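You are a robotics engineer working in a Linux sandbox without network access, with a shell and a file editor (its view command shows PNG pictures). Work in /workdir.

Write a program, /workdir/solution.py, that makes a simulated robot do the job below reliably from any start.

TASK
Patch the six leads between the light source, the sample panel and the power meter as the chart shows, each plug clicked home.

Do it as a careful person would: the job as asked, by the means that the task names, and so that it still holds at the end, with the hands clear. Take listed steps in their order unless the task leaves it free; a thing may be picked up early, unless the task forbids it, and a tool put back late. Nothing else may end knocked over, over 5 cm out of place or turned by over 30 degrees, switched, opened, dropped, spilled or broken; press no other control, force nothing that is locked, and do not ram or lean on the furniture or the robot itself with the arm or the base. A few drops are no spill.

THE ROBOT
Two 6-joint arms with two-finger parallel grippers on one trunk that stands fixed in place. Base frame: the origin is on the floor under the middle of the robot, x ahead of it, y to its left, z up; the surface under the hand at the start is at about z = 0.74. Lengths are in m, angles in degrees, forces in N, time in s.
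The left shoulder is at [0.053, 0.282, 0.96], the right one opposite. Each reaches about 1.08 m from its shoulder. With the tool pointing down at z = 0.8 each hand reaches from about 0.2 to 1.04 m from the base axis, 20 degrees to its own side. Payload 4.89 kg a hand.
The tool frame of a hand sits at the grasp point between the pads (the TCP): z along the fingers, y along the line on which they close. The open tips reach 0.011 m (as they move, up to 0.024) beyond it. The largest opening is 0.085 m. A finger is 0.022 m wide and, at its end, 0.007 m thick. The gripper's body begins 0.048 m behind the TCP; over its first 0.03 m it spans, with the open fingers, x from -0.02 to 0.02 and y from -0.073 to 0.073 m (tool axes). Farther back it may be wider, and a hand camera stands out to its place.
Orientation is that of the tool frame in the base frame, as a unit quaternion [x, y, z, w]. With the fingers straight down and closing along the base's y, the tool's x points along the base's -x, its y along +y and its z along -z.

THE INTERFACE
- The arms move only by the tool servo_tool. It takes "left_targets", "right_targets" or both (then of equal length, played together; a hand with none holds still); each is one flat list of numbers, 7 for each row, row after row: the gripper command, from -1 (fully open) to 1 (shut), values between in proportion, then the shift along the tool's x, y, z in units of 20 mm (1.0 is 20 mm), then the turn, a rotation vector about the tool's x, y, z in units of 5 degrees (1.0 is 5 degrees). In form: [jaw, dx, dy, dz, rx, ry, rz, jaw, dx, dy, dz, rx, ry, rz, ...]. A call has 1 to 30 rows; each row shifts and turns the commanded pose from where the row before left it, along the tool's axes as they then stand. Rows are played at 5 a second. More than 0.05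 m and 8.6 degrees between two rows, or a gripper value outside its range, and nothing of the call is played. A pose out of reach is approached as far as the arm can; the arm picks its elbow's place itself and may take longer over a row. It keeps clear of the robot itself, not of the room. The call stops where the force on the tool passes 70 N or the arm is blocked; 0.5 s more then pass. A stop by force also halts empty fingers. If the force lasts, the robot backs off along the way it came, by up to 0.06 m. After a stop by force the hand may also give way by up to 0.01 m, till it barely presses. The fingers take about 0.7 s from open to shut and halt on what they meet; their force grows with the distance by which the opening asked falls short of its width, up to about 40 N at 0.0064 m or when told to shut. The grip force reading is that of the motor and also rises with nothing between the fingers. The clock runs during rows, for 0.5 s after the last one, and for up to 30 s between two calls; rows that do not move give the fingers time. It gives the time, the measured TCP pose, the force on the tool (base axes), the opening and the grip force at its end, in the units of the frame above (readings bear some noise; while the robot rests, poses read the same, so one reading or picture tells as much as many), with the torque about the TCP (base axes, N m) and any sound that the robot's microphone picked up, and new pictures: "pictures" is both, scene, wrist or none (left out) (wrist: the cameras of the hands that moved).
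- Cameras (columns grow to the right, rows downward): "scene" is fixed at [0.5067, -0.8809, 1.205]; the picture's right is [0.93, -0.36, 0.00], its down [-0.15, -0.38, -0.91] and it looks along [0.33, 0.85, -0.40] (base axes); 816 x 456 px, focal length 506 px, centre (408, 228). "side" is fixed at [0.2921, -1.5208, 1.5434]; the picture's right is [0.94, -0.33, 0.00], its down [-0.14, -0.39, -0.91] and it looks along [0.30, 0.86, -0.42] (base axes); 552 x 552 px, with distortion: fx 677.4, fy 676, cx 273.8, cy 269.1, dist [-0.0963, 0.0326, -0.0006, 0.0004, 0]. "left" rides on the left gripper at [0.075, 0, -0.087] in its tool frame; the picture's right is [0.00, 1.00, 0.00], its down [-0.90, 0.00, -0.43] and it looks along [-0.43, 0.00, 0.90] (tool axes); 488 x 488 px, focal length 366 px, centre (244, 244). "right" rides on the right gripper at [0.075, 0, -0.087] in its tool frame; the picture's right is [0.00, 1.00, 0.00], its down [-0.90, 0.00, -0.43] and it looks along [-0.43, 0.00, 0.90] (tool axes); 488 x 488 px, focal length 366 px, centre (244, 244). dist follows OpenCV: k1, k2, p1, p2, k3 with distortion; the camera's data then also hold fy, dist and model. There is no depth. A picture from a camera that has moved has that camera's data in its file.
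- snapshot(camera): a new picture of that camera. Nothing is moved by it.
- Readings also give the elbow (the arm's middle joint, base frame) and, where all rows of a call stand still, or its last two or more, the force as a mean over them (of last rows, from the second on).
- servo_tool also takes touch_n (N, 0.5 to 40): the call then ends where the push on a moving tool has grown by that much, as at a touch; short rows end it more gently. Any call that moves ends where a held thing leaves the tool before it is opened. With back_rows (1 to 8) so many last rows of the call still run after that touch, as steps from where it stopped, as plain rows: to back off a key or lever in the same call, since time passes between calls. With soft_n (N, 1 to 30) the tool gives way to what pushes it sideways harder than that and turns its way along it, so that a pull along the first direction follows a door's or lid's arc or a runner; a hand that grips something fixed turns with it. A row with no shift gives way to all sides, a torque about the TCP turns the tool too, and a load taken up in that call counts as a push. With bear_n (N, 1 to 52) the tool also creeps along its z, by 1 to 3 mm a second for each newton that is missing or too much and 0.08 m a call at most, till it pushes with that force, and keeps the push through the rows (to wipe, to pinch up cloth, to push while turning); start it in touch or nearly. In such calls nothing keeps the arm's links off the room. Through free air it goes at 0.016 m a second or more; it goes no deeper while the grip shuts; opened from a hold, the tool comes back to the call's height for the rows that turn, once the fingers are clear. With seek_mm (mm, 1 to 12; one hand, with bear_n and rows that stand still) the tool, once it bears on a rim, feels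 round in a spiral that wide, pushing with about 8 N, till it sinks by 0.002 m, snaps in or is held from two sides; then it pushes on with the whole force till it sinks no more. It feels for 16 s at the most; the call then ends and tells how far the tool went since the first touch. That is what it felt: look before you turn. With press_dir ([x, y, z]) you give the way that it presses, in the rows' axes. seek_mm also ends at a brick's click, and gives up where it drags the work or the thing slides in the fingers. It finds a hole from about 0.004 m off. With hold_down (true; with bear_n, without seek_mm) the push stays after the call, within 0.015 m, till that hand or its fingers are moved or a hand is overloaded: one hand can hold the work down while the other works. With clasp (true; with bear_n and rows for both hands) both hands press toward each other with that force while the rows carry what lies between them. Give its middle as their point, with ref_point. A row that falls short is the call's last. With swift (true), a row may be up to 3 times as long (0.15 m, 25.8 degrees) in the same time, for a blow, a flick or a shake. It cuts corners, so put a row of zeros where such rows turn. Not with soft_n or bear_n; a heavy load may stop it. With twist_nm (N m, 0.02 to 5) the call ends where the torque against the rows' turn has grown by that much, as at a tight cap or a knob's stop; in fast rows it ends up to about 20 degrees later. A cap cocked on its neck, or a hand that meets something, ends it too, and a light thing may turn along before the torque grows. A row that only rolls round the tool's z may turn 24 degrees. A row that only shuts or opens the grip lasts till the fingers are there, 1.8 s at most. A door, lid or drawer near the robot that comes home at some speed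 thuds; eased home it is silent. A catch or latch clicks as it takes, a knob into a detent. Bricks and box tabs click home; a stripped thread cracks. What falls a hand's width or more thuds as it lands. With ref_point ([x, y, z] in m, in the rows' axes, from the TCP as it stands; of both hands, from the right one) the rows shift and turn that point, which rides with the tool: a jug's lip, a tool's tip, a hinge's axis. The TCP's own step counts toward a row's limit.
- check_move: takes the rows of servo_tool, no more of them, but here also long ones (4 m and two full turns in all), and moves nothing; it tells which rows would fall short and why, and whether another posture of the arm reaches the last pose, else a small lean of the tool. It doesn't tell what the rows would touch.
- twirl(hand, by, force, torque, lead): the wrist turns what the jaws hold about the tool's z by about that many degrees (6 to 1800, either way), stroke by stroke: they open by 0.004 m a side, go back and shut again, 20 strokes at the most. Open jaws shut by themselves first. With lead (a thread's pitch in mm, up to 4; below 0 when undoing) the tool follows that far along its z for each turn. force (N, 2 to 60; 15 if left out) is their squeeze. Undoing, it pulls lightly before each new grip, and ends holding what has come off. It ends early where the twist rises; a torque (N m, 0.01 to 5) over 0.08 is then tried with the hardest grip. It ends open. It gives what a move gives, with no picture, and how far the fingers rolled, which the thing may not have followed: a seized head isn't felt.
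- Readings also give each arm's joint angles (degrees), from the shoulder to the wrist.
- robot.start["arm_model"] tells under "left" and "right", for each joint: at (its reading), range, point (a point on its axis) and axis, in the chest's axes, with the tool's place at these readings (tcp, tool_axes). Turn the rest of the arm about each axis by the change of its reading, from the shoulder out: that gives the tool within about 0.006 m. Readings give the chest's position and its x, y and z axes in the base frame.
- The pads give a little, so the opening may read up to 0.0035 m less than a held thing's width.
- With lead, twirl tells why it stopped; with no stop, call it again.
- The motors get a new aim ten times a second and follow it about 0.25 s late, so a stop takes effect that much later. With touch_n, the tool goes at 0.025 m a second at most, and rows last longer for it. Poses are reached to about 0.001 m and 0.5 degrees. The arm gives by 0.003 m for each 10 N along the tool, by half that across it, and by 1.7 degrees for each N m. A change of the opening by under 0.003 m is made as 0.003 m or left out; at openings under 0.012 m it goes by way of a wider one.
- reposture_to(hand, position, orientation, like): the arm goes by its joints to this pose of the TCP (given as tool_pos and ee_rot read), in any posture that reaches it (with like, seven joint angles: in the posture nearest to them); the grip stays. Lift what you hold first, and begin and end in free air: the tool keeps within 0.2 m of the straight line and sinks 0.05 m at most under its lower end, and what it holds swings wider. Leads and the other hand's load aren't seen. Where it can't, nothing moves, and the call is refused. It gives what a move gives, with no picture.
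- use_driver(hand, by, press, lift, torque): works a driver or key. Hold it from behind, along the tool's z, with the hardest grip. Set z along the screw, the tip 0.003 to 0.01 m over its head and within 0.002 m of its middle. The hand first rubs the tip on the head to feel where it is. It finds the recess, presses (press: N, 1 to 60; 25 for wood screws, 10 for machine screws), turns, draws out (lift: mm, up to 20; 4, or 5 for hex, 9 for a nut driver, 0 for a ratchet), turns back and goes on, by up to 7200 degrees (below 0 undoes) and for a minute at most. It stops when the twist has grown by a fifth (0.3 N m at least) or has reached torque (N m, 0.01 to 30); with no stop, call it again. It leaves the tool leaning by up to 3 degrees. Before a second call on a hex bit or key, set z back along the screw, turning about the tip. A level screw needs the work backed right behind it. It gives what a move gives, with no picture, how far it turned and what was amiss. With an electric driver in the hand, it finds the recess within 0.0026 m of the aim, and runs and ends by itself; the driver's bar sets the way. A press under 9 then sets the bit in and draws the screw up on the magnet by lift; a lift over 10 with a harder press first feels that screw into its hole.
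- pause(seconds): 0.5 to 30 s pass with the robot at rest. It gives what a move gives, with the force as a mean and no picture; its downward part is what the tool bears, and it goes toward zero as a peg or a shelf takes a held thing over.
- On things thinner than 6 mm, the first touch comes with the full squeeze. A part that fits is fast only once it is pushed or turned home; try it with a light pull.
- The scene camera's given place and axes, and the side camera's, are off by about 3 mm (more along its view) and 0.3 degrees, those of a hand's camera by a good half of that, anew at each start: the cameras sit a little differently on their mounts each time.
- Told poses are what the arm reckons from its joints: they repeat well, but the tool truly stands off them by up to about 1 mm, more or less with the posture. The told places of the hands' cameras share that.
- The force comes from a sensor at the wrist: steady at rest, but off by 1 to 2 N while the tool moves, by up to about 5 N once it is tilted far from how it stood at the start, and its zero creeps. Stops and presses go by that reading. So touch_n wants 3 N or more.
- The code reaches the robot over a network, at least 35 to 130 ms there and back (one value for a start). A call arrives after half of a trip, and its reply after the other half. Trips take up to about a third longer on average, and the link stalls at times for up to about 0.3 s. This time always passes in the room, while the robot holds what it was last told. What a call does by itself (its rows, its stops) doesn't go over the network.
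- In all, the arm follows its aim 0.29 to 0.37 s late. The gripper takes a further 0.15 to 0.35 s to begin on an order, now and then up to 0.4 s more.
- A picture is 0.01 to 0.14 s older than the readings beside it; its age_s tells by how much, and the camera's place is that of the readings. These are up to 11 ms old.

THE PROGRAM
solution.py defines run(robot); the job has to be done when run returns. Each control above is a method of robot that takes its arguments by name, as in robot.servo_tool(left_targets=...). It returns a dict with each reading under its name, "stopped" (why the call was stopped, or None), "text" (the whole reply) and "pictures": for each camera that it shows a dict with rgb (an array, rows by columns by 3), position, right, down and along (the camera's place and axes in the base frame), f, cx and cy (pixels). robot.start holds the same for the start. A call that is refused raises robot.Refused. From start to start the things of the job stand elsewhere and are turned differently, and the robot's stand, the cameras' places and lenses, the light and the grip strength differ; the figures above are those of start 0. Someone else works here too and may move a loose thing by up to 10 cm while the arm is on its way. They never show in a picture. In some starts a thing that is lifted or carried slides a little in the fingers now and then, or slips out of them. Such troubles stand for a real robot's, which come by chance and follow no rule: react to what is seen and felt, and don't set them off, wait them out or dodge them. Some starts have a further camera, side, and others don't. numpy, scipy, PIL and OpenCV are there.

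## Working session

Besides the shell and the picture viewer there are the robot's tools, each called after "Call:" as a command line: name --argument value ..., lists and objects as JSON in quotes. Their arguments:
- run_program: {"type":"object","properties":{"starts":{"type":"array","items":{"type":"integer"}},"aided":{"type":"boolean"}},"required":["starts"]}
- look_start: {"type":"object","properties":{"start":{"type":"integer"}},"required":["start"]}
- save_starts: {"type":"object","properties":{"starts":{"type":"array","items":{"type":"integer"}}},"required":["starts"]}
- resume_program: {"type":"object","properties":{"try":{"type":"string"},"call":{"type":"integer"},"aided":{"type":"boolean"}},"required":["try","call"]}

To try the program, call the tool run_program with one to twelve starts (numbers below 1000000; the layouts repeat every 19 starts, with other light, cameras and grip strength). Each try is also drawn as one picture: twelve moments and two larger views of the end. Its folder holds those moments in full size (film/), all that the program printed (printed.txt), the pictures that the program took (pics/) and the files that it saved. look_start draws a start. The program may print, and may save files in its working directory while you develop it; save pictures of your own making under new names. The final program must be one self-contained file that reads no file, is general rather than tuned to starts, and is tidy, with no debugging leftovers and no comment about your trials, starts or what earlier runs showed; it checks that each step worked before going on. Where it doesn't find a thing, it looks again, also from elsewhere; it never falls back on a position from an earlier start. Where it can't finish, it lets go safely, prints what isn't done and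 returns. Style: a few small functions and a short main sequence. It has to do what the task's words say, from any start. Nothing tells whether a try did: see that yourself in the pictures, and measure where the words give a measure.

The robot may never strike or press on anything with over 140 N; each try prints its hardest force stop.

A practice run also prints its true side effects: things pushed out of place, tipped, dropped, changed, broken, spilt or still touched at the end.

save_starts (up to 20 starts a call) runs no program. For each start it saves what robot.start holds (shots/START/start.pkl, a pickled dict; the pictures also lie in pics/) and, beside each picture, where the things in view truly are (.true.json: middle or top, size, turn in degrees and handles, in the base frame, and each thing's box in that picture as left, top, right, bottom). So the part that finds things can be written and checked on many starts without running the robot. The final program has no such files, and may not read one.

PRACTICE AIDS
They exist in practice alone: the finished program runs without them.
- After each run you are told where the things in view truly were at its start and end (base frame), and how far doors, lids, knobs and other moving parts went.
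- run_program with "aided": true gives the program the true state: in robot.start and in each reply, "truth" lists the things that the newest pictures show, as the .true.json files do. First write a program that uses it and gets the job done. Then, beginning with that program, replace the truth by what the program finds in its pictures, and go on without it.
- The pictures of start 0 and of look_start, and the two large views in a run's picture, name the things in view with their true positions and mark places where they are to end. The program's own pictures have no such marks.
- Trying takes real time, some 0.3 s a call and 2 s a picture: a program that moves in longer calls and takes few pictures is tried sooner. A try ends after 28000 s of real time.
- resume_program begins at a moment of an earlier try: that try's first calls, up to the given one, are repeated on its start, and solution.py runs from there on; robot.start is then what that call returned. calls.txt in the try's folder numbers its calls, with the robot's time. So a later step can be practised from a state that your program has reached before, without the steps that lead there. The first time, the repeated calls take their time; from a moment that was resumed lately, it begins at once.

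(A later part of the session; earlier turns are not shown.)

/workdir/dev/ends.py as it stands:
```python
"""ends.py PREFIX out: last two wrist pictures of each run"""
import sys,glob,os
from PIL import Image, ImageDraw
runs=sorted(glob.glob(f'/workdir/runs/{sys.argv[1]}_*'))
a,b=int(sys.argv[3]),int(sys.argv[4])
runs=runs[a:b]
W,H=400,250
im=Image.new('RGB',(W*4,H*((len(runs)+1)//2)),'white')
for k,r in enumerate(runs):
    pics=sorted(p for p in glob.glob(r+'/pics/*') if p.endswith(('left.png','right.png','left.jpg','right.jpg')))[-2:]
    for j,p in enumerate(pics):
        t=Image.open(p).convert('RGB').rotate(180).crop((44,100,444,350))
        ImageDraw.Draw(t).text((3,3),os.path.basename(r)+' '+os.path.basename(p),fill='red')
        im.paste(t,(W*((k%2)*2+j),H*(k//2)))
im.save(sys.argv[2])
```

View /workdir/dev/a.png

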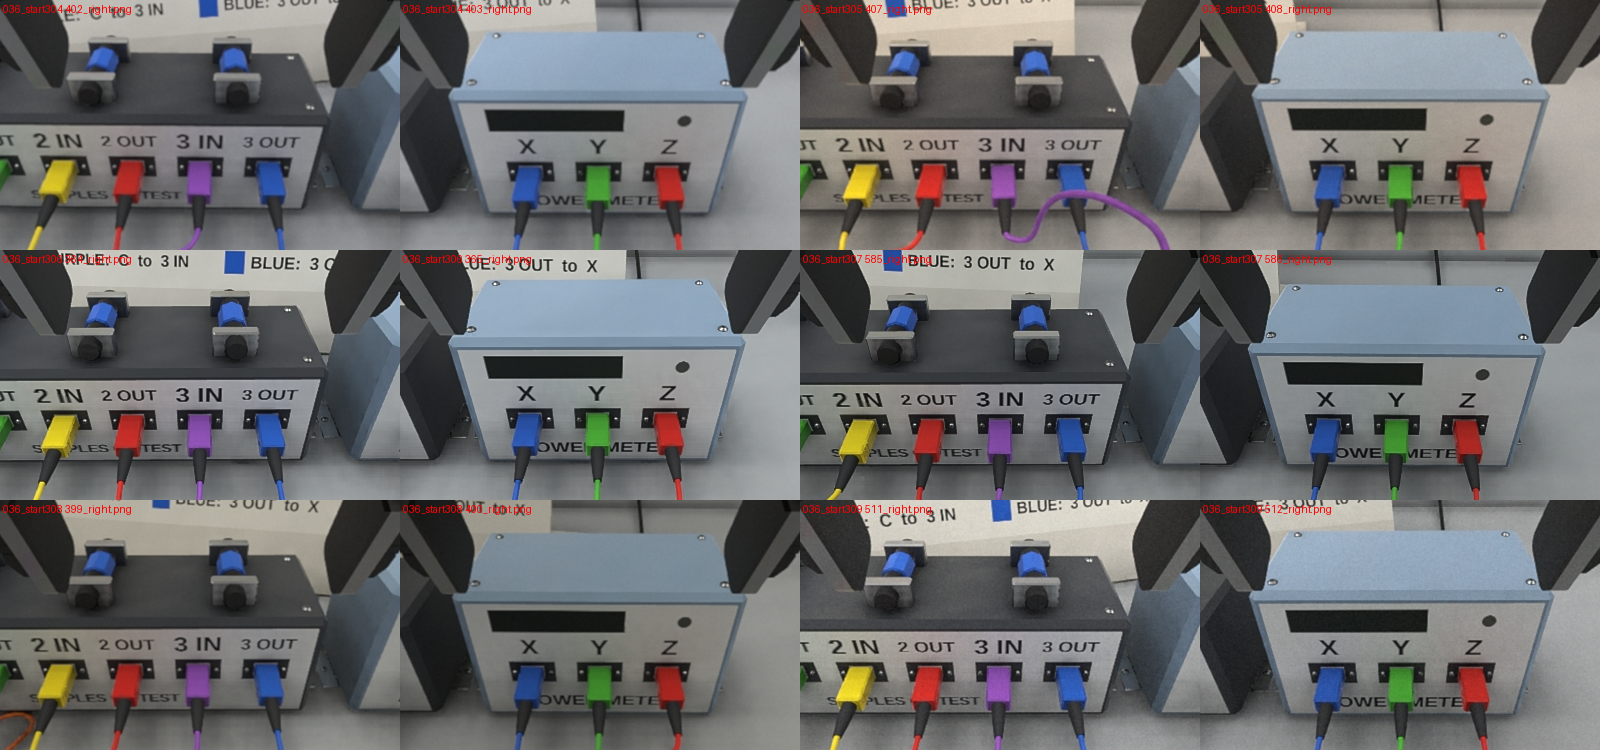

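View /workdir/dev/b.png

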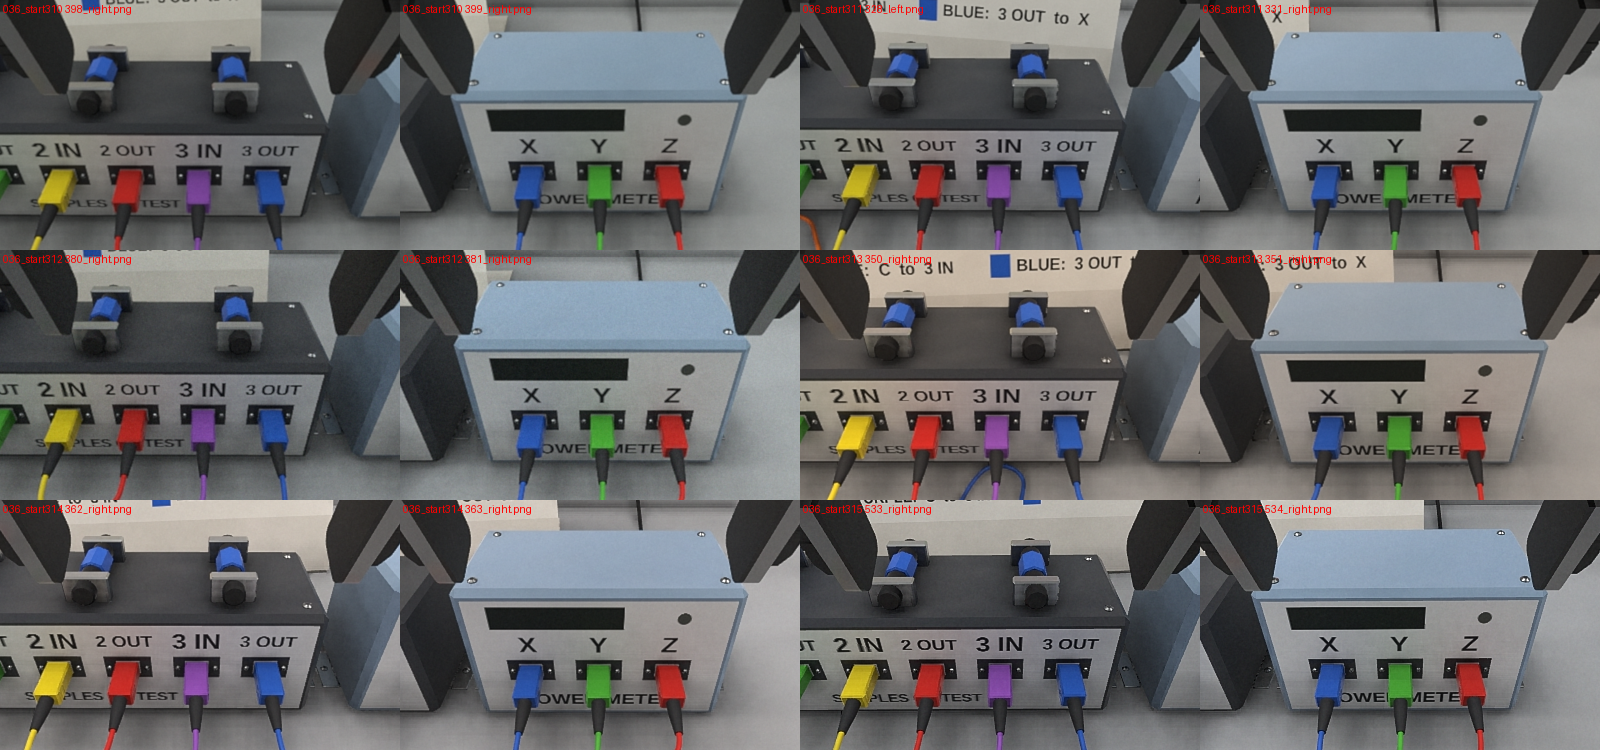

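Call:
run_program --starts '[316,317,318,319,320,321,322,326,327,328,331,334]' --aided false

```text
start 316: the program ran to its end; ended at 1115 s after 391 calls; force stops 0; side effects: none; picture: runs/037_start316/film.png
truly, at the start (base frame, m): yellow test lead middle [0.625, 0.041, 0.692]; yellow test plug middle [0.688, -0.123, 0.745], turned -162.0 degrees; yellow test plug middle [0.694, -0.051, 0.745], turned -147.0 degrees; orange test lead middle [0.864, -0.423, 0.742]; orange test plug middle [0.846, -0.226, 0.745], turned 1.0 degrees; orange test plug middle [0.879, -0.29, 0.745], turned 1.0 degrees; purple test lead middle [0.833, 0.047, 0.742]; purple test plug middle [0.75, -0.132, 0.745], turned 159.0 degrees; purple test plug middle [0.803, -0.082, 0.745], turned 159.0 degrees; green test lead middle [0.7, -0.434, 0.742]; green test plug middle [0.757, -0.244, 0.745], turned -22.0 degrees; green test plug middle [0.764, -0.315, 0.745], turned -22.0 degrees; red test lead middle [0.697, 0.194, 0.742]; red test plug middle [0.777, 0.012, 0.745], turned -153.0 degrees; red test plug middle [0.775, 0.084, 0.745], turned -152.0 degrees; blue test lead middle [0.644, -0.45, 0.738]
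truly, at the end (base frame, m): yellow test lead middle [0.74, 0.021, 0.754]; yellow test plug middle [0.885, -0.128, 0.786], turned -91.0 degrees; yellow test plug middle [0.886, 0.155, 0.786], turned -90.0 degrees; orange test lead middle [0.816, -0.057, 0.761]; orange test plug middle [0.886, 0.111, 0.786], turned -90.0 degrees; orange test plug middle [0.885, -0.04, 0.786], turned -90.0 degrees; purple test lead middle [0.762, -0.049, 0.76]; purple test plug middle [0.885, -0.216, 0.785], turned -90.0 degrees; purple test plug middle [0.886, 0.067, 0.786], turned -90.0 degrees; green test lead middle [0.754, -0.264, 0.754]; green test plug middle [0.886, -0.084, 0.786], turned -90.0 degrees; green test plug middle [0.885, -0.412, 0.786], turned -91.0 degrees; red test lead middle [0.812, -0.248, 0.769]; red test plug middle [0.885, -0.172, 0.786], turned -90.0 degrees; red test plug middle [0.885, -0.456, 0.786], turned -91.0 degrees; blue test lead middle [0.754, -0.325, 0.753]
Freeing the left hand: the cable is taut or the plug is lost
All six leads are patched.

start 317: the program ran to its end; ended at 1133 s after 375 calls; force stops 0; side effects: none; picture: runs/037_start317/film.png
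truly, at the start (base frame, m): yellow test lead middle [0.662, 0.134, 0.742]; yellow test plug middle [0.679, -0.067, 0.745], turned -171.0 degrees; yellow test plug middle [0.701, 0.002, 0.745], turned -171.0 degrees; orange test lead middle [0.777, -0.369, 0.742]; orange test plug middle [0.854, -0.188, 0.745], turned -27.0 degrees; orange test plug middle [0.854, -0.259, 0.745], turned -27.0 degrees; purple test lead middle [0.805, 0.166, 0.743]; purple test plug middle [0.86, -0.025, 0.745], turned -159.0 degrees; purple test plug middle [0.866, 0.05, 0.745], turned -163.0 degrees; green test lead middle [0.763, -0.354, 0.743]; green test plug middle [0.72, -0.156, 0.745], turned 9.0 degrees; green test plug middle [0.757, -0.227, 0.745], turned -6.0 degrees; red test lead middle [0.788, 0.226, 0.742]; red test plug middle [0.759, 0.025, 0.745], turned -179.0 degrees; red test plug middle [0.795, 0.096, 0.745], turned 178.0 degrees; blue test lead middle [0.682, -0.403, 0.742]
truly, at the end (base frame, m): yellow test lead middle [0.741, 0.004, 0.755]; yellow test plug middle [0.885, -0.128, 0.786], turned -90.0 degrees; yellow test plug middle [0.886, 0.156, 0.786], turned -90.0 degrees; orange test lead middle [0.814, -0.069, 0.761]; orange test plug middle [0.885, 0.111, 0.786], turned -89.0 degrees; orange test plug middle [0.886, -0.04, 0.786], turned -90.0 degrees; purple test lead middle [0.774, -0.036, 0.756]; purple test plug middle [0.885, -0.216, 0.786], turned -90.0 degrees; purple test plug middle [0.886, 0.067, 0.786], turned -90.0 degrees; green test lead middle [0.831, -0.215, 0.779]; green test plug middle [0.885, -0.412, 0.786], turned -91.0 degrees; green test plug middle [0.886, -0.084, 0.786], turned -90.0 degrees; red test lead middle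 [0.755, -0.269, 0.757]; red test plug middle [0.885, -0.456, 0.786], turned -90.0 degrees; red test plug middle [0.885, -0.172, 0.786], turned -90.0 degrees; blue test lead middle [0.744, -0.377, 0.753]
All six leads are patched.

start 318: the program ran to its end; ended at 1114 s after 345 calls; force stops 0; side effects: none; picture: runs/037_start318/film.png
truly, at the start (base frame, m): yellow test lead middle [0.786, 0.049, 0.743]; yellow test plug middle [0.702, -0.121, 0.745], turned 145.0 degrees; yellow test plug middle [0.765, -0.085, 0.745], turned 145.0 degrees; orange test lead middle [0.815, -0.407, 0.742]; orange test plug middle [0.774, -0.214, 0.745], turned 8.0 degrees; orange test plug middle [0.814, -0.274, 0.745], turned 8.0 degrees; purple test lead middle [0.783, 0.259, 0.742]; purple test plug middle [0.772, 0.062, 0.745], turned -179.0 degrees; purple test plug middle [0.803, 0.127, 0.745], turned -179.0 degrees; green test lead middle [0.671, -0.431, 0.742]; green test plug middle [0.709, -0.241, 0.745], turned -4.0 degrees; green test plug middle [0.723, -0.302, 0.745], turned -16.0 degrees; red test lead middle [0.676, 0.17, 0.742]; red test plug middle [0.67, -0.03, 0.745], turned -177.0 degrees; red test plug middle [0.699, 0.037, 0.745], turned -177.0 degrees; blue test lead middle [0.637, -0.382, 0.742]
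truly, at the end (base frame, m): yellow test lead middle [0.769, 0.049, 0.763]; yellow test plug middle [0.836, 0.205, 0.786], turned -89.0 degrees; yellow test plug middle [0.835, -0.079, 0.786], turned -90.0 degrees; orange test lead middle [0.736, -0.004, 0.753]; orange test plug middle [0.836, 0.162, 0.786], turned -90.0 degrees; orange test plug middle [0.836, 0.01, 0.786], turned -90.0 degrees; purple test lead middle [0.712, -0.003, 0.75]; purple test plug middle [0.835, -0.166, 0.785], turned -91.0 degrees; purple test plug middle [0.836, 0.117, 0.786], turned -90.0 degrees; green test lead middle [0.736, -0.194, 0.758]; green test plug middle [0.835, -0.034, 0.786], turned -90.0 degrees; green test plug middle [0.835, -0.362, 0.786], turned -90.0 degrees; red test lead middle [0.702, -0.258, 0.753]; red test plug middle [0.835, -0.407, 0.786], turned -90.0 degrees; red test plug middle [0.835, -0.122, 0.786], turned -90.0 degrees; blue test lead middle [0.767, -0.145, 0.769]
All six leads are patched.

start 319: the program ran to its end; ended at 904 s after 294 calls; force stops 0; side effects: none; picture: runs/037_start319/film.png
truly, at the start (base frame, m): yellow test lead middle [0.62, 0.287, 0.742]; yellow test plug middle [0.654, 0.088, 0.745], turned -166.0 degrees; yellow test plug middle [0.669, 0.159, 0.745], turned -166.0 degrees; orange test lead middle [0.794, -0.244, 0.742]; orange test plug middle [0.765, -0.056, 0.745], turned 17.0 degrees; orange test plug middle [0.815, -0.109, 0.745], turned 17.0 degrees; purple test lead middle [0.789, 0.308, 0.742]; purple test plug middle [0.797, 0.111, 0.745], turned -174.0 degrees; purple test plug middle [0.821, 0.179, 0.745], turned -174.0 degrees; green test lead middle [0.608, -0.229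, 0.739]; green test plug middle [0.686, -0.046, 0.745], turned -27.0 degrees; green test plug middle [0.685, -0.118, 0.745], turned -27.0 degrees; red test lead middle [0.704, 0.231, 0.742]; red test plug middle [0.699, 0.032, 0.745], turned -177.0 degrees; red test plug middle [0.728, 0.098, 0.745], turned -177.0 degrees; blue test lead middle [0.604, -0.394, 0.741]
truly, at the end (base frame, m): yellow test lead middle [0.686, 0.117, 0.755]; yellow test plug middle [0.836, -0.029, 0.786], turned -90.0 degrees; yellow test plug middle [0.836, 0.255, 0.786], turned -90.0 degrees; orange test lead middle [0.732, 0.043, 0.758]; orange test plug middle [0.836, 0.211, 0.786], turned -89.0 degrees; orange test plug middle [0.836, 0.06, 0.786], turned -90.0 degrees; purple test lead middle [0.709, 0.042, 0.753]; purple test plug middle [0.835, -0.117, 0.786], turned -90.0 degrees; purple test plug middle [0.836, 0.168, 0.786], turned -90.0 degrees; green test lead middle [0.698, -0.16, 0.755]; green test plug middle [0.836, 0.016, 0.786], turned -90.0 degrees; green test plug middle [0.835, -0.312, 0.786], turned -90.0 degrees; red test lead middle [0.74, -0.134, 0.766]; red test plug middle [0.835, -0.356, 0.786], turned -90.0 degrees; red test plug middle [0.836, -0.072, 0.786], turned -90.0 degrees; blue test lead middle [0.694, -0.277, 0.754]
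All six leads are patched.

start 320: the program ran to its end; ended at 1012 s after 338 calls; force stops 0; side effects: none; picture: runs/037_start320/film.png
truly, at the start (base frame, m): yellow test lead middle [0.624, 0.166, 0.686]; yellow test plug middle [0.686, 0.007, 0.745], turned -162.0 degrees; yellow test plug middle [0.69, 0.079, 0.746], turned -144.0 degrees; orange test lead middle [0.84, -0.332, 0.742]; orange test plug middle [0.783, -0.151, 0.745], turned 27.0 degrees; orange test plug middle [0.841, -0.194, 0.745], turned 27.0 degrees; purple test lead middle [0.786, 0.183, 0.743]; purple test plug middle [0.828, -0.011, 0.745], turned -167.0 degrees; purple test plug middle [0.841, 0.065, 0.745], turned -170.0 degrees; green test lead middle [0.703, -0.432, 0.742]; green test plug middle [0.77, -0.244, 0.745], turned -24.0 degrees; green test plug middle [0.773, -0.317, 0.745], turned -24.0 degrees; red test lead middle [0.786, 0.151, 0.743]; red test plug middle [0.743, -0.045, 0.745], turned 173.0 degrees; red test plug middle [0.786, 0.017, 0.745], turned 168.0 degrees; blue test lead middle [0.615, -0.353, 0.662]
truly, at the end (base frame, m): yellow test lead middle [0.741, 0.031, 0.754]; yellow test plug middle [0.886, -0.128, 0.786], turned -90.0 degrees; yellow test plug middle [0.885, 0.155, 0.786], turned -89.0 degrees; orange test lead middle [0.805, -0.069, 0.769]; orange test plug middle [0.886, 0.111, 0.786], turned -89.0 degrees; orange test plug middle [0.886, -0.04, 0.786], turned -90.0 degrees; purple test lead middle [0.757, -0.109, 0.755]; purple test plug middle [0.885, -0.216, 0.786], turned -90.0 degrees; purple test plug middle [0.885, 0.067, 0.786], turned -89.0 degrees; green test lead middle [0.753, -0.265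, 0.755]; green test plug middle [0.885, -0.084, 0.786], turned -90.0 degrees; green test plug middle [0.885, -0.413, 0.786], turned -90.0 degrees; red test lead middle [0.765, -0.259, 0.759]; red test plug middle [0.885, -0.456, 0.786], turned -90.0 degrees; red test plug middle [0.886, -0.173, 0.786], turned -90.0 degrees; blue test lead middle [0.728, -0.348, 0.754]
All six leads are patched.

start 321: the program ran to its end; ended at 918 s after 297 calls; force stops 0; side effects: none; picture: runs/037_start321/film.png
truly, at the start (base frame, m): yellow test lead middle [0.679, 0.129, 0.742]; yellow test plug middle [0.679, -0.072, 0.745], turned -176.0 degrees; yellow test plug middle [0.707, -0.005, 0.745], turned -176.0 degrees; orange test lead middle [0.847, -0.418, 0.742]; orange test plug middle [0.839, -0.229, 0.745], turned 12.0 degrees; orange test plug middle [0.884, -0.286, 0.745], turned 12.0 degrees; purple test lead middle [0.762, 0.036, 0.745]; purple test plug middle [0.845, -0.137, 0.745], turned -150.0 degrees; purple test plug middle [0.84, -0.064, 0.745], turned -150.0 degrees; green test lead middle [0.717, -0.524, 0.742]; green test plug middle [0.775, -0.333, 0.745], turned -21.0 degrees; green test plug middle [0.781, -0.405, 0.745], turned -21.0 degrees; red test lead middle [0.802, 0.088, 0.742]; red test plug middle [0.736, -0.1, 0.745], turned 165.0 degrees; red test plug middle [0.784, -0.046, 0.745], turned 165.0 degrees; blue test lead middle [0.684, -0.459, 0.743]
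truly, at the end (base frame, m): yellow test lead middle [0.738, 0.024, 0.756]; yellow test plug middle [0.886, -0.128, 0.786], turned -90.0 degrees; yellow test plug middle [0.886, 0.155, 0.786], turned -90.0 degrees; orange test lead middle [0.755, -0.037, 0.757]; orange test plug middle [0.886, 0.111, 0.786], turned -90.0 degrees; orange test plug middle [0.886, -0.04, 0.786], turned -90.0 degrees; purple test lead middle [0.751, -0.046, 0.754]; purple test plug middle [0.885, -0.216, 0.786], turned -90.0 degrees; purple test plug middle [0.886, 0.067, 0.786], turned -90.0 degrees; green test lead middle [0.747, -0.266, 0.757]; green test plug middle [0.886, -0.084, 0.786], turned -90.0 degrees; green test plug middle [0.885, -0.412, 0.786], turned -90.0 degrees; red test lead middle [0.777, -0.244, 0.761]; red test plug middle [0.885, -0.456, 0.786], turned -91.0 degrees; red test plug middle [0.885, -0.172, 0.786], turned -90.0 degrees; blue test lead middle [0.725, -0.325, 0.753]
All six leads are patched.

start 322: the program ran to its end; ended at 1531 s after 529 calls; force stops 0; side effects: none; picture: runs/037_start322/film.png
truly, at the start (base frame, m): yellow test lead middle [0.661, 0.264, 0.742]; yellow test plug middle [0.679, 0.063, 0.745], turned -171.0 degrees; yellow test plug middle [0.7, 0.133, 0.745], turned -171.0 degrees; orange test lead middle [0.811, -0.394, 0.742]; orange test plug middle [0.825, -0.198, 0.745], turned -8.0 degrees; orange test plug middle [0.847, -0.266, 0.745], turned -8.0 degrees; purple test lead middle [0.83, 0.263, 0.742]; purple test plug middle [0.84, 0.066, 0.745], turned -173.0 degrees; purple test plug middle [0.864, 0.135, 0.745], turned -173.0 degrees; green test lead middle [0.77, -0.354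, 0.742]; green test plug middle [0.744, -0.155, 0.745], turned 5.0 degrees; green test plug middle [0.781, -0.222, 0.745], turned -6.0 degrees; red test lead middle [0.75, 0.166, 0.742]; red test plug middle [0.733, -0.032, 0.745], turned -171.0 degrees; red test plug middle [0.754, 0.037, 0.745], turned -171.0 degrees; blue test lead middle [0.678, -0.408, 0.742]
truly, at the end (base frame, m): yellow test lead middle [0.744, 0.064, 0.751]; yellow test plug middle [0.885, -0.078, 0.786], turned -90.0 degrees; yellow test plug middle [0.886, 0.205, 0.786], turned -90.0 degrees; orange test lead middle [0.805, 0.015, 0.766]; orange test plug middle [0.885, 0.161, 0.786], turned 90.0 degrees; orange test plug middle [0.886, 0.01, 0.786], turned -90.0 degrees; purple test lead middle [0.752, 0.007, 0.752]; purple test plug middle [0.885, -0.166, 0.786], turned -90.0 degrees; purple test plug middle [0.886, 0.117, 0.786], turned -90.0 degrees; green test lead middle [0.801, -0.183, 0.756]; green test plug middle [0.885, -0.362, 0.786], turned -91.0 degrees; green test plug middle [0.886, -0.034, 0.786], turned -90.0 degrees; red test lead middle [0.767, -0.209, 0.756]; red test plug middle [0.885, -0.406, 0.786], turned -90.0 degrees; red test plug middle [0.885, -0.122, 0.786], turned -90.0 degrees; blue test lead middle [0.749, -0.333, 0.754]
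All six leads are patched.

start 326: the program ran to its end; ended at 1024 s after 344 calls; force stops 0; side effects: none; picture: runs/037_start326/film.png
truly, at the start (base frame, m): yellow test lead middle [0.565, 0.093, 0.662]; yellow test plug middle [0.627, -0.044, 0.745], turned -159.0 degrees; yellow test plug middle [0.627, 0.031, 0.746], turned -137.0 degrees; orange test lead middle [0.763, -0.52, 0.742]; orange test plug middle [0.794, -0.325, 0.745], turned -13.0 degrees; orange test plug middle [0.81, -0.396, 0.745], turned -13.0 degrees; purple test lead middle [0.769, 0.085, 0.742]; purple test plug middle [0.772, -0.112, 0.745], turned -165.0 degrees; purple test plug middle [0.786, -0.041, 0.745], turned -165.0 degrees; green test lead middle [0.699, -0.424, 0.742]; green test plug middle [0.712, -0.225, 0.745], turned -19.0 degrees; green test plug middle [0.721, -0.297, 0.745], turned -19.0 degrees; red test lead middle [0.724, 0.116, 0.742]; red test plug middle [0.703, -0.082, 0.745], turned 178.0 degrees; red test plug middle [0.737, -0.019, 0.745], turned 178.0 degrees; blue test lead middle [0.607, -0.465, 0.741]
truly, at the end (base frame, m): yellow test lead middle [0.731, -0.016, 0.759]; yellow test plug middle [0.835, -0.128, 0.786], turned -91.0 degrees; yellow test plug middle [0.836, 0.155, 0.786], turned -90.0 degrees; orange test lead middle [0.764, -0.062, 0.772]; orange test plug middle [0.836, -0.04, 0.786], turned -90.0 degrees; orange test plug middle [0.835, 0.111, 0.786], turned -88.0 degrees; purple test lead middle [0.772, -0.007, 0.754]; purple test plug middle [0.835, -0.216, 0.786], turned -90.0 degrees; purple test plug middle [0.836, 0.067, 0.786], turned -90.0 degrees; green test lead middle [0.709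, -0.268, 0.753]; green test plug middle [0.835, -0.085, 0.786], turned -90.0 degrees; green test plug middle [0.835, -0.412, 0.786], turned -90.0 degrees; red test lead middle [0.754, -0.247, 0.767]; red test plug middle [0.835, -0.172, 0.786], turned -90.0 degrees; red test plug middle [0.834, -0.456, 0.786], turned -90.0 degrees; blue test lead middle [0.697, -0.38, 0.752]
All six leads are patched.

start 327: the program ran to its end; ended at 1263 s after 407 calls; force stops 0; side effects: none; picture: runs/037_start327/film.png
truly, at the start (base frame, m): yellow test lead middle [0.688, 0.266, 0.742]; yellow test plug middle [0.67, 0.065, 0.745], turned 179.0 degrees; yellow test plug middle [0.703, 0.129, 0.745], turned 179.0 degrees; orange test lead middle [0.834, -0.287, 0.745]; orange test plug middle [0.85, -0.094, 0.745], turned -7.0 degrees; orange test plug middle [0.874, -0.162, 0.745], turned -7.0 degrees; purple test lead middle [0.84, 0.154, 0.742]; purple test plug middle [0.793, -0.028, 0.745], turned 155.0 degrees; purple test plug middle [0.85, 0.017, 0.745], turned 155.0 degrees; green test lead middle [0.86, -0.446, 0.742]; green test plug middle [0.83, -0.249, 0.745], turned 5.0 degrees; green test plug middle [0.867, -0.311, 0.745], turned 5.0 degrees; red test lead middle [0.746, 0.258, 0.742]; red test plug middle [0.744, 0.059, 0.745], turned -177.0 degrees; red test plug middle [0.772, 0.126, 0.745], turned -177.0 degrees; blue test lead middle [0.628, -0.36, 0.702]
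truly, at the end (base frame, m): yellow test lead middle [0.739, 0.07, 0.755]; yellow test plug middle [0.886, -0.078, 0.786], turned -90.0 degrees; yellow test plug middle [0.886, 0.205, 0.786], turned -90.0 degrees; orange test lead middle [0.743, 0.089, 0.759]; orange test plug middle [0.886, 0.01, 0.786], turned -90.0 degrees; orange test plug middle [0.886, 0.162, 0.786], turned -90.0 degrees; purple test lead middle [0.811, 0.014, 0.756]; purple test plug middle [0.885, -0.166, 0.786], turned -90.0 degrees; purple test plug middle [0.886, 0.117, 0.786], turned -90.0 degrees; green test lead middle [0.751, -0.215, 0.753]; green test plug middle [0.886, -0.035, 0.786], turned -90.0 degrees; green test plug middle [0.885, -0.362, 0.786], turned -90.0 degrees; red test lead middle [0.801, -0.202, 0.773]; red test plug middle [0.885, -0.122, 0.786], turned -90.0 degrees; red test plug middle [0.885, -0.406, 0.786], turned -91.0 degrees; blue test lead middle [0.735, -0.314, 0.754]
All six leads are patched.

start 328: the program ran to its end; ended at 1214 s after 399 calls; force stops 0; side effects: none; picture: runs/037_start328/film.png
truly, at the start (base frame, m): yellow test lead middle [0.669, 0.296, 0.743]; yellow test plug middle [0.646, 0.096, 0.745], turned 177.0 degrees; yellow test plug middle [0.682, 0.159, 0.745], turned 176.0 degrees; orange test lead middle [0.705, -0.352, 0.743]; orange test plug middle [0.796, -0.178, 0.745], turned -31.0 degrees; orange test plug middle [0.791, -0.249, 0.745], turned -32.0 degrees; purple test lead middle [0.767, 0.179, 0.742]; purple test plug middle [0.742, -0.017, 0.745], turned -177.0 degrees; purple test plug middle [0.771, 0.049, 0.745], turned -177.0 degrees; green test lead middle [0.741, -0.226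, 0.744]; green test plug middle [0.645, -0.057, 0.745], turned 26.0 degrees; green test plug middle [0.702, -0.102, 0.745], turned 26.0 degrees; red test lead middle [0.699, 0.214, 0.742]; red test plug middle [0.708, 0.015, 0.745], turned -173.0 degrees; red test plug middle [0.733, 0.084, 0.745], turned -173.0 degrees; blue test lead middle [0.619, -0.381, 0.742]
truly, at the end (base frame, m): yellow test lead middle [0.688, 0.11, 0.754]; yellow test plug middle [0.836, -0.029, 0.786], turned -90.0 degrees; yellow test plug middle [0.836, 0.255, 0.786], turned -90.0 degrees; orange test lead middle [0.748, 0.056, 0.761]; orange test plug middle [0.836, 0.059, 0.786], turned -90.0 degrees; orange test plug middle [0.836, 0.211, 0.786], turned -90.0 degrees; purple test lead middle [0.705, 0.065, 0.754]; purple test plug middle [0.836, -0.116, 0.786], turned -90.0 degrees; purple test plug middle [0.836, 0.167, 0.786], turned -90.0 degrees; green test lead middle [0.717, -0.175, 0.755]; green test plug middle [0.836, 0.016, 0.786], turned -90.0 degrees; green test plug middle [0.835, -0.312, 0.786], turned -90.0 degrees; red test lead middle [0.729, -0.148, 0.757]; red test plug middle [0.835, -0.356, 0.786], turned -90.0 degrees; red test plug middle [0.836, -0.072, 0.786], turned -90.0 degrees; blue test lead middle [0.707, -0.247, 0.752]
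All six leads are patched.

start 331: the program ran to its end; ended at 1458 s after 467 calls; force stops 0; side effects: none; picture: runs/037_start331/film.png
truly, at the start (base frame, m): yellow test lead middle [0.565, 0.04, 0.662]; yellow test plug middle [0.627, -0.098, 0.745], turned -159.0 degrees; yellow test plug middle [0.627, -0.022, 0.746], turned -137.0 degrees; orange test lead middle [0.794, -0.344, 0.742]; orange test plug middle [0.763, -0.158, 0.745], turned 20.0 degrees; orange test plug middle [0.815, -0.208, 0.745], turned 20.0 degrees; purple test lead middle [0.717, 0.11, 0.742]; purple test plug middle [0.795, -0.072, 0.745], turned -153.0 degrees; purple test plug middle [0.794, 0.001, 0.745], turned -153.0 degrees; green test lead middle [0.697, -0.392, 0.742]; green test plug middle [0.71, -0.197, 0.745], turned -25.0 degrees; green test plug middle [0.711, -0.269, 0.745], turned -25.0 degrees; red test lead middle [0.65, 0.191, 0.742]; red test plug middle [0.735, 0.01, 0.745], turned -151.0 degrees; red test plug middle [0.731, 0.083, 0.745], turned -151.0 degrees; blue test lead middle [0.648, -0.43, 0.742]
truly, at the end (base frame, m): yellow test lead middle [0.782, -0.031, 0.772]; yellow test plug middle [0.835, -0.079, 0.786], turned -88.0 degrees; yellow test plug middle [0.835, 0.205, 0.786], turned -88.0 degrees; orange test lead middle [0.765, -0.012, 0.775]; orange test plug middle [0.836, 0.01, 0.786], turned -90.0 degrees; orange test plug middle [0.836, 0.161, 0.786], turned -90.0 degrees; purple test lead middle [0.714, -0.003, 0.75]; purple test plug middle [0.835, -0.166, 0.786], turned -90.0 degrees; purple test plug middle [0.836, 0.118, 0.786], turned -90.0 degrees; green test lead middle [0.753, -0.256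, 0.776]; green test plug middle [0.835, -0.035, 0.786], turned -89.0 degrees; green test plug middle [0.835, -0.362, 0.786], turned -90.0 degrees; red test lead middle [0.764, -0.187, 0.761]; red test plug middle [0.835, -0.122, 0.786], turned -90.0 degrees; red test plug middle [0.835, -0.405, 0.786], turned -92.0 degrees; blue test lead middle [0.748, -0.363, 0.76]
Freeing the right hand: the cable is taut or the plug is lost
All six leads are patched.

start 334: the program ran to its end; ended at 1193 s after 381 calls; force stops 0; side effects: none; picture: runs/037_start334/film.png
truly, at the start (base frame, m): yellow test lead middle [0.665, 0.138, 0.742]; yellow test plug middle [0.669, -0.064, 0.745], turned -175.0 degrees; yellow test plug middle [0.695, 0.004, 0.745], turned -175.0 degrees; orange test lead middle [0.785, -0.372, 0.742]; orange test plug middle [0.845, -0.185, 0.745], turned -24.0 degrees; orange test plug middle [0.85, -0.255, 0.745], turned -23.0 degrees; purple test lead middle [0.847, 0.092, 0.743]; purple test plug middle [0.818, -0.096, 0.745], turned 167.0 degrees; purple test plug middle [0.864, -0.04, 0.745], turned 167.0 degrees; green test lead middle [0.773, -0.415, 0.743]; green test plug middle [0.761, -0.214, 0.745], turned -2.0 degrees; green test plug middle [0.79, -0.284, 0.745], turned -7.0 degrees; red test lead middle [0.79, 0.006, 0.742]; red test plug middle [0.683, -0.162, 0.745], turned 151.0 degrees; red test plug middle [0.742, -0.12, 0.745], turned 151.0 degrees; blue test lead middle [0.712, -0.477, 0.742]
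truly, at the end (base frame, m): yellow test lead middle [0.796, -0.116, 0.762]; yellow test plug middle [0.885, -0.178, 0.786], turned -90.0 degrees; yellow test plug middle [0.886, 0.106, 0.786], turned -89.0 degrees; orange test lead middle [0.784, -0.069, 0.766]; orange test plug middle [0.886, 0.062, 0.786], turned -90.0 degrees; orange test plug middle [0.885, -0.09, 0.786], turned -90.0 degrees; purple test lead middle [0.766, -0.086, 0.755]; purple test plug middle [0.885, -0.266, 0.786], turned -90.0 degrees; purple test plug middle [0.886, 0.018, 0.786], turned -90.0 degrees; green test lead middle [0.802, -0.249, 0.761]; green test plug middle [0.886, -0.134, 0.786], turned -90.0 degrees; green test plug middle [0.885, -0.462, 0.786], turned -90.0 degrees; red test lead middle [0.741, -0.346, 0.756]; red test plug middle [0.885, -0.506, 0.786], turned -90.0 degrees; red test plug middle [0.885, -0.222, 0.786], turned -90.0 degrees; blue test lead middle [0.744, -0.428, 0.754]
All six leads are patched.
```

```bash
cd /workdir; python3 dev/ends.py 037 dev/a.png 0 6; python3 dev/ends.py 037 dev/b.png 6 12; tail -25 runs/037_start326/calls.txt | cut -c1-220; ls runs/037_start326 runs/037_start326/pics | tail -24; for r in runs/036_* runs/037_*; do echo $r $(grep -c -i snap $r/calls.txt) $(grep -c -i thud $r/calls.txt); done
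```

```text
320 932.3 s servo_tool
321 933.8 s servo_tool
322 934.9 s servo_tool
323 937.5 s servo_tool
324 940.9 s servo_tool
325 944.4 s servo_tool
326 946.3 s servo_tool
327 947.4 s servo_tool
328 951.3 s servo_tool
329 952.8 s servo_tool
330 953.6 s servo_tool
331 955.3 s servo_tool
332 958.0 s servo_tool
333 961.3 s servo_tool
334 962.4 s servo_tool
335 963.2 s servo_tool
336 983.0 s servo_tool
337 985.8 s servo_tool
338 986.9 s servo_tool
339 1003.2 s servo_tool
340 1006.7 s servo_tool
341 1008.5 s servo_tool
342 1010.8 s servo_tool
343 1011.8 s servo_tool
344 1024.2 s servo_tool
344_right.json
344_right.png
345_right.json
345_right.png
354_right.json
354_right.png
361_right.json
361_right.png
364_right.json
364_right.png
365_right.json
365_right.png
375_right.json
375_right.png
382_right.json
382_right.png
386_left.json
386_left.png
389_right.json
389_right.png
390_right.json
390_right.png
391_right.json
391_right.png
runs/036_start304 0 0
runs/036_start305 0 0
runs/036_start306 0 0
runs/036_start307 0 0
runs/036_start308 0 0
runs/036_start309 0 0
runs/036_start310 0 0
runs/036_start311 0 0
runs/036_start312 0 0
runs/036_start313 0 0
runs/036_start314 0 0
runs/036_start315 0 0
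runs/037_start316 0 0
runs/037_start317 0 0
runs/037_start318 0 0
runs/037_start319 0 0
runs/037_start320 0 0
runs/037_start321 0 0
runs/037_start322 0 0
runs/037_start326 0 0
runs/037_start327 0 0
runs/037_start328 0 0
runs/037_start331 0 0
runs/037_start334 0 0
```

View /workdir/dev/a.png

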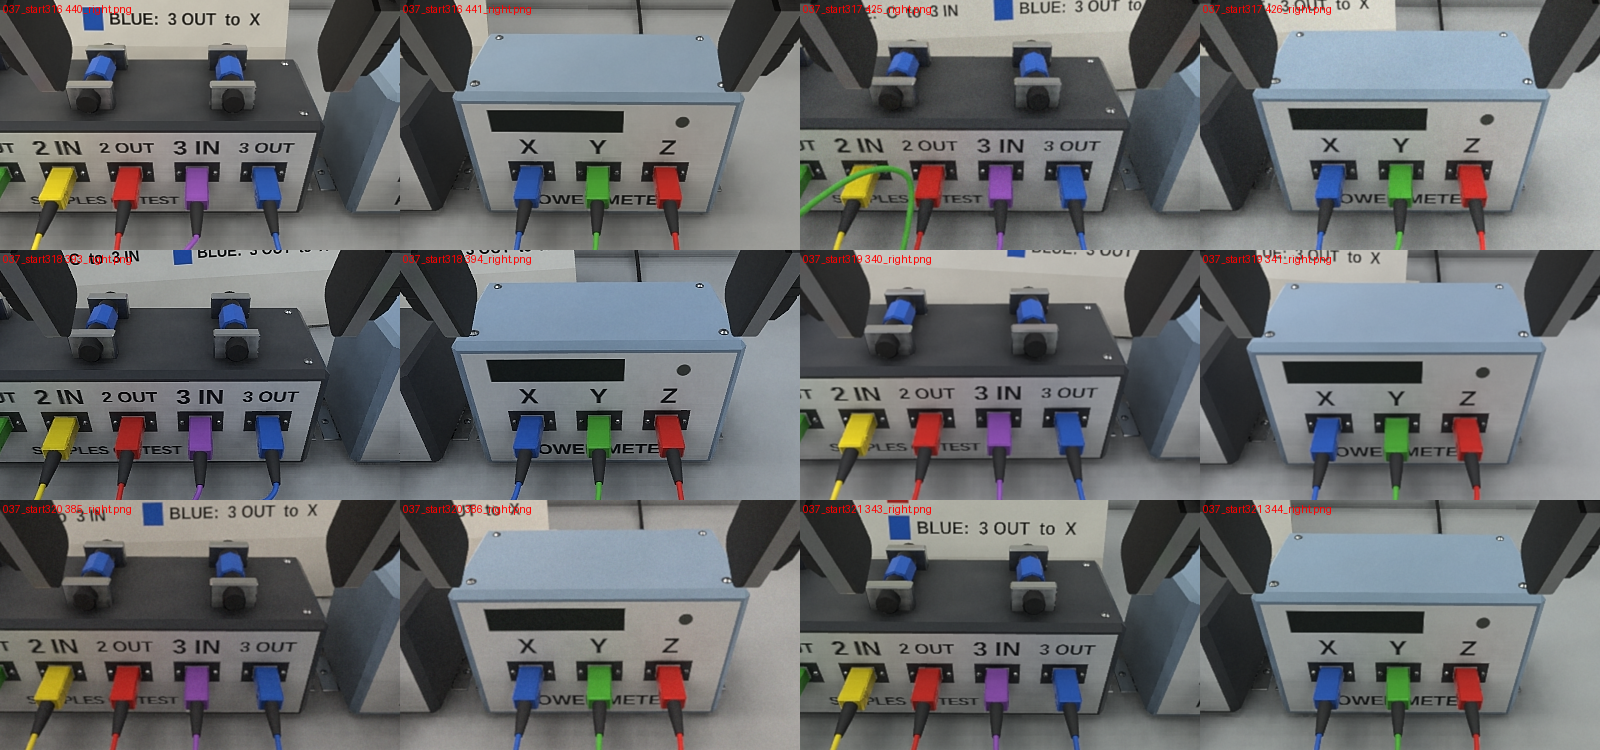

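View /workdir/dev/b.png

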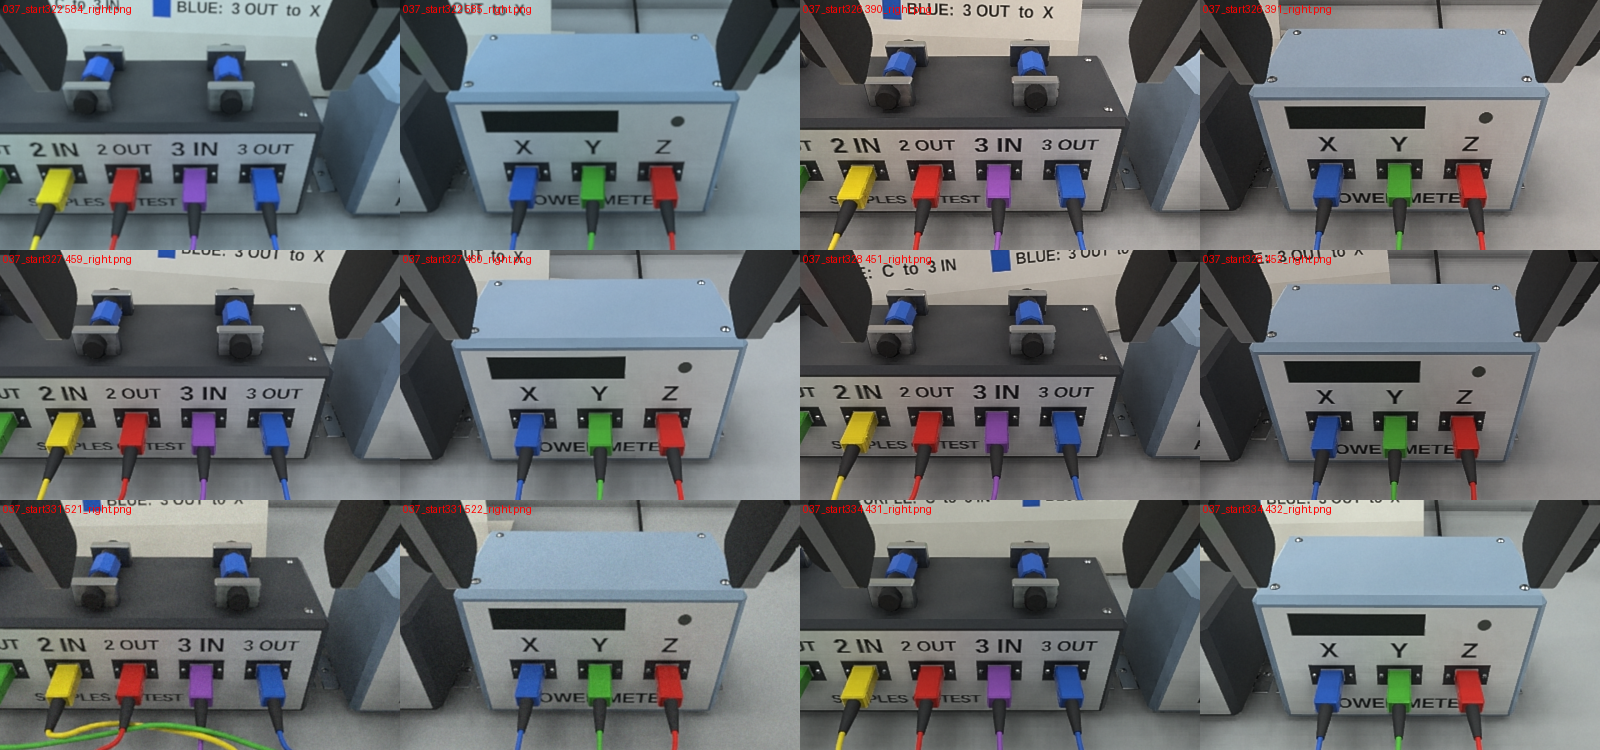

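```bash
cd /workdir; cat runs/037_start326/pics/391_right.json | head -c 900; echo; ls runs/037_start322/pics | grep png | tail -6; python3 - <<'E'
from PIL import Image
import glob
a=Image.open('runs/037_start326/pics/391_right.png').convert('RGB').rotate(180).crop((140,230,350,350)).resize((1260,720),Image.LANCZOS)
p=sorted(glob.glob('runs/037_start322/pics/*_left.png'))[-2]
print(p)
b=Image.open(p).convert('RGB').rotate(180).crop((140,230,350,350)).resize((1260,720),Image.LANCZOS)
im=Image.new('RGB',(1260,1440)); im.paste(a,(0,0)); im.paste(b,(0,720)); im.save('dev/a.png')
E
```

```text
{"position": [0.6801, -0.4122, 0.954], "right": [-0.0012, 1.0, -0.0021], "down": [0.6394, 0.0024, 0.7689], "along": [0.7689, -0.0005, -0.6394], "f": 366.2, "cx": 244.0, "cy": 244.0, "age_s": 0.043}
571_left.png
579_left.png
580_left.png
581_left.png
584_right.png
585_right.png
runs/037_start322/pics/580_left.png
```

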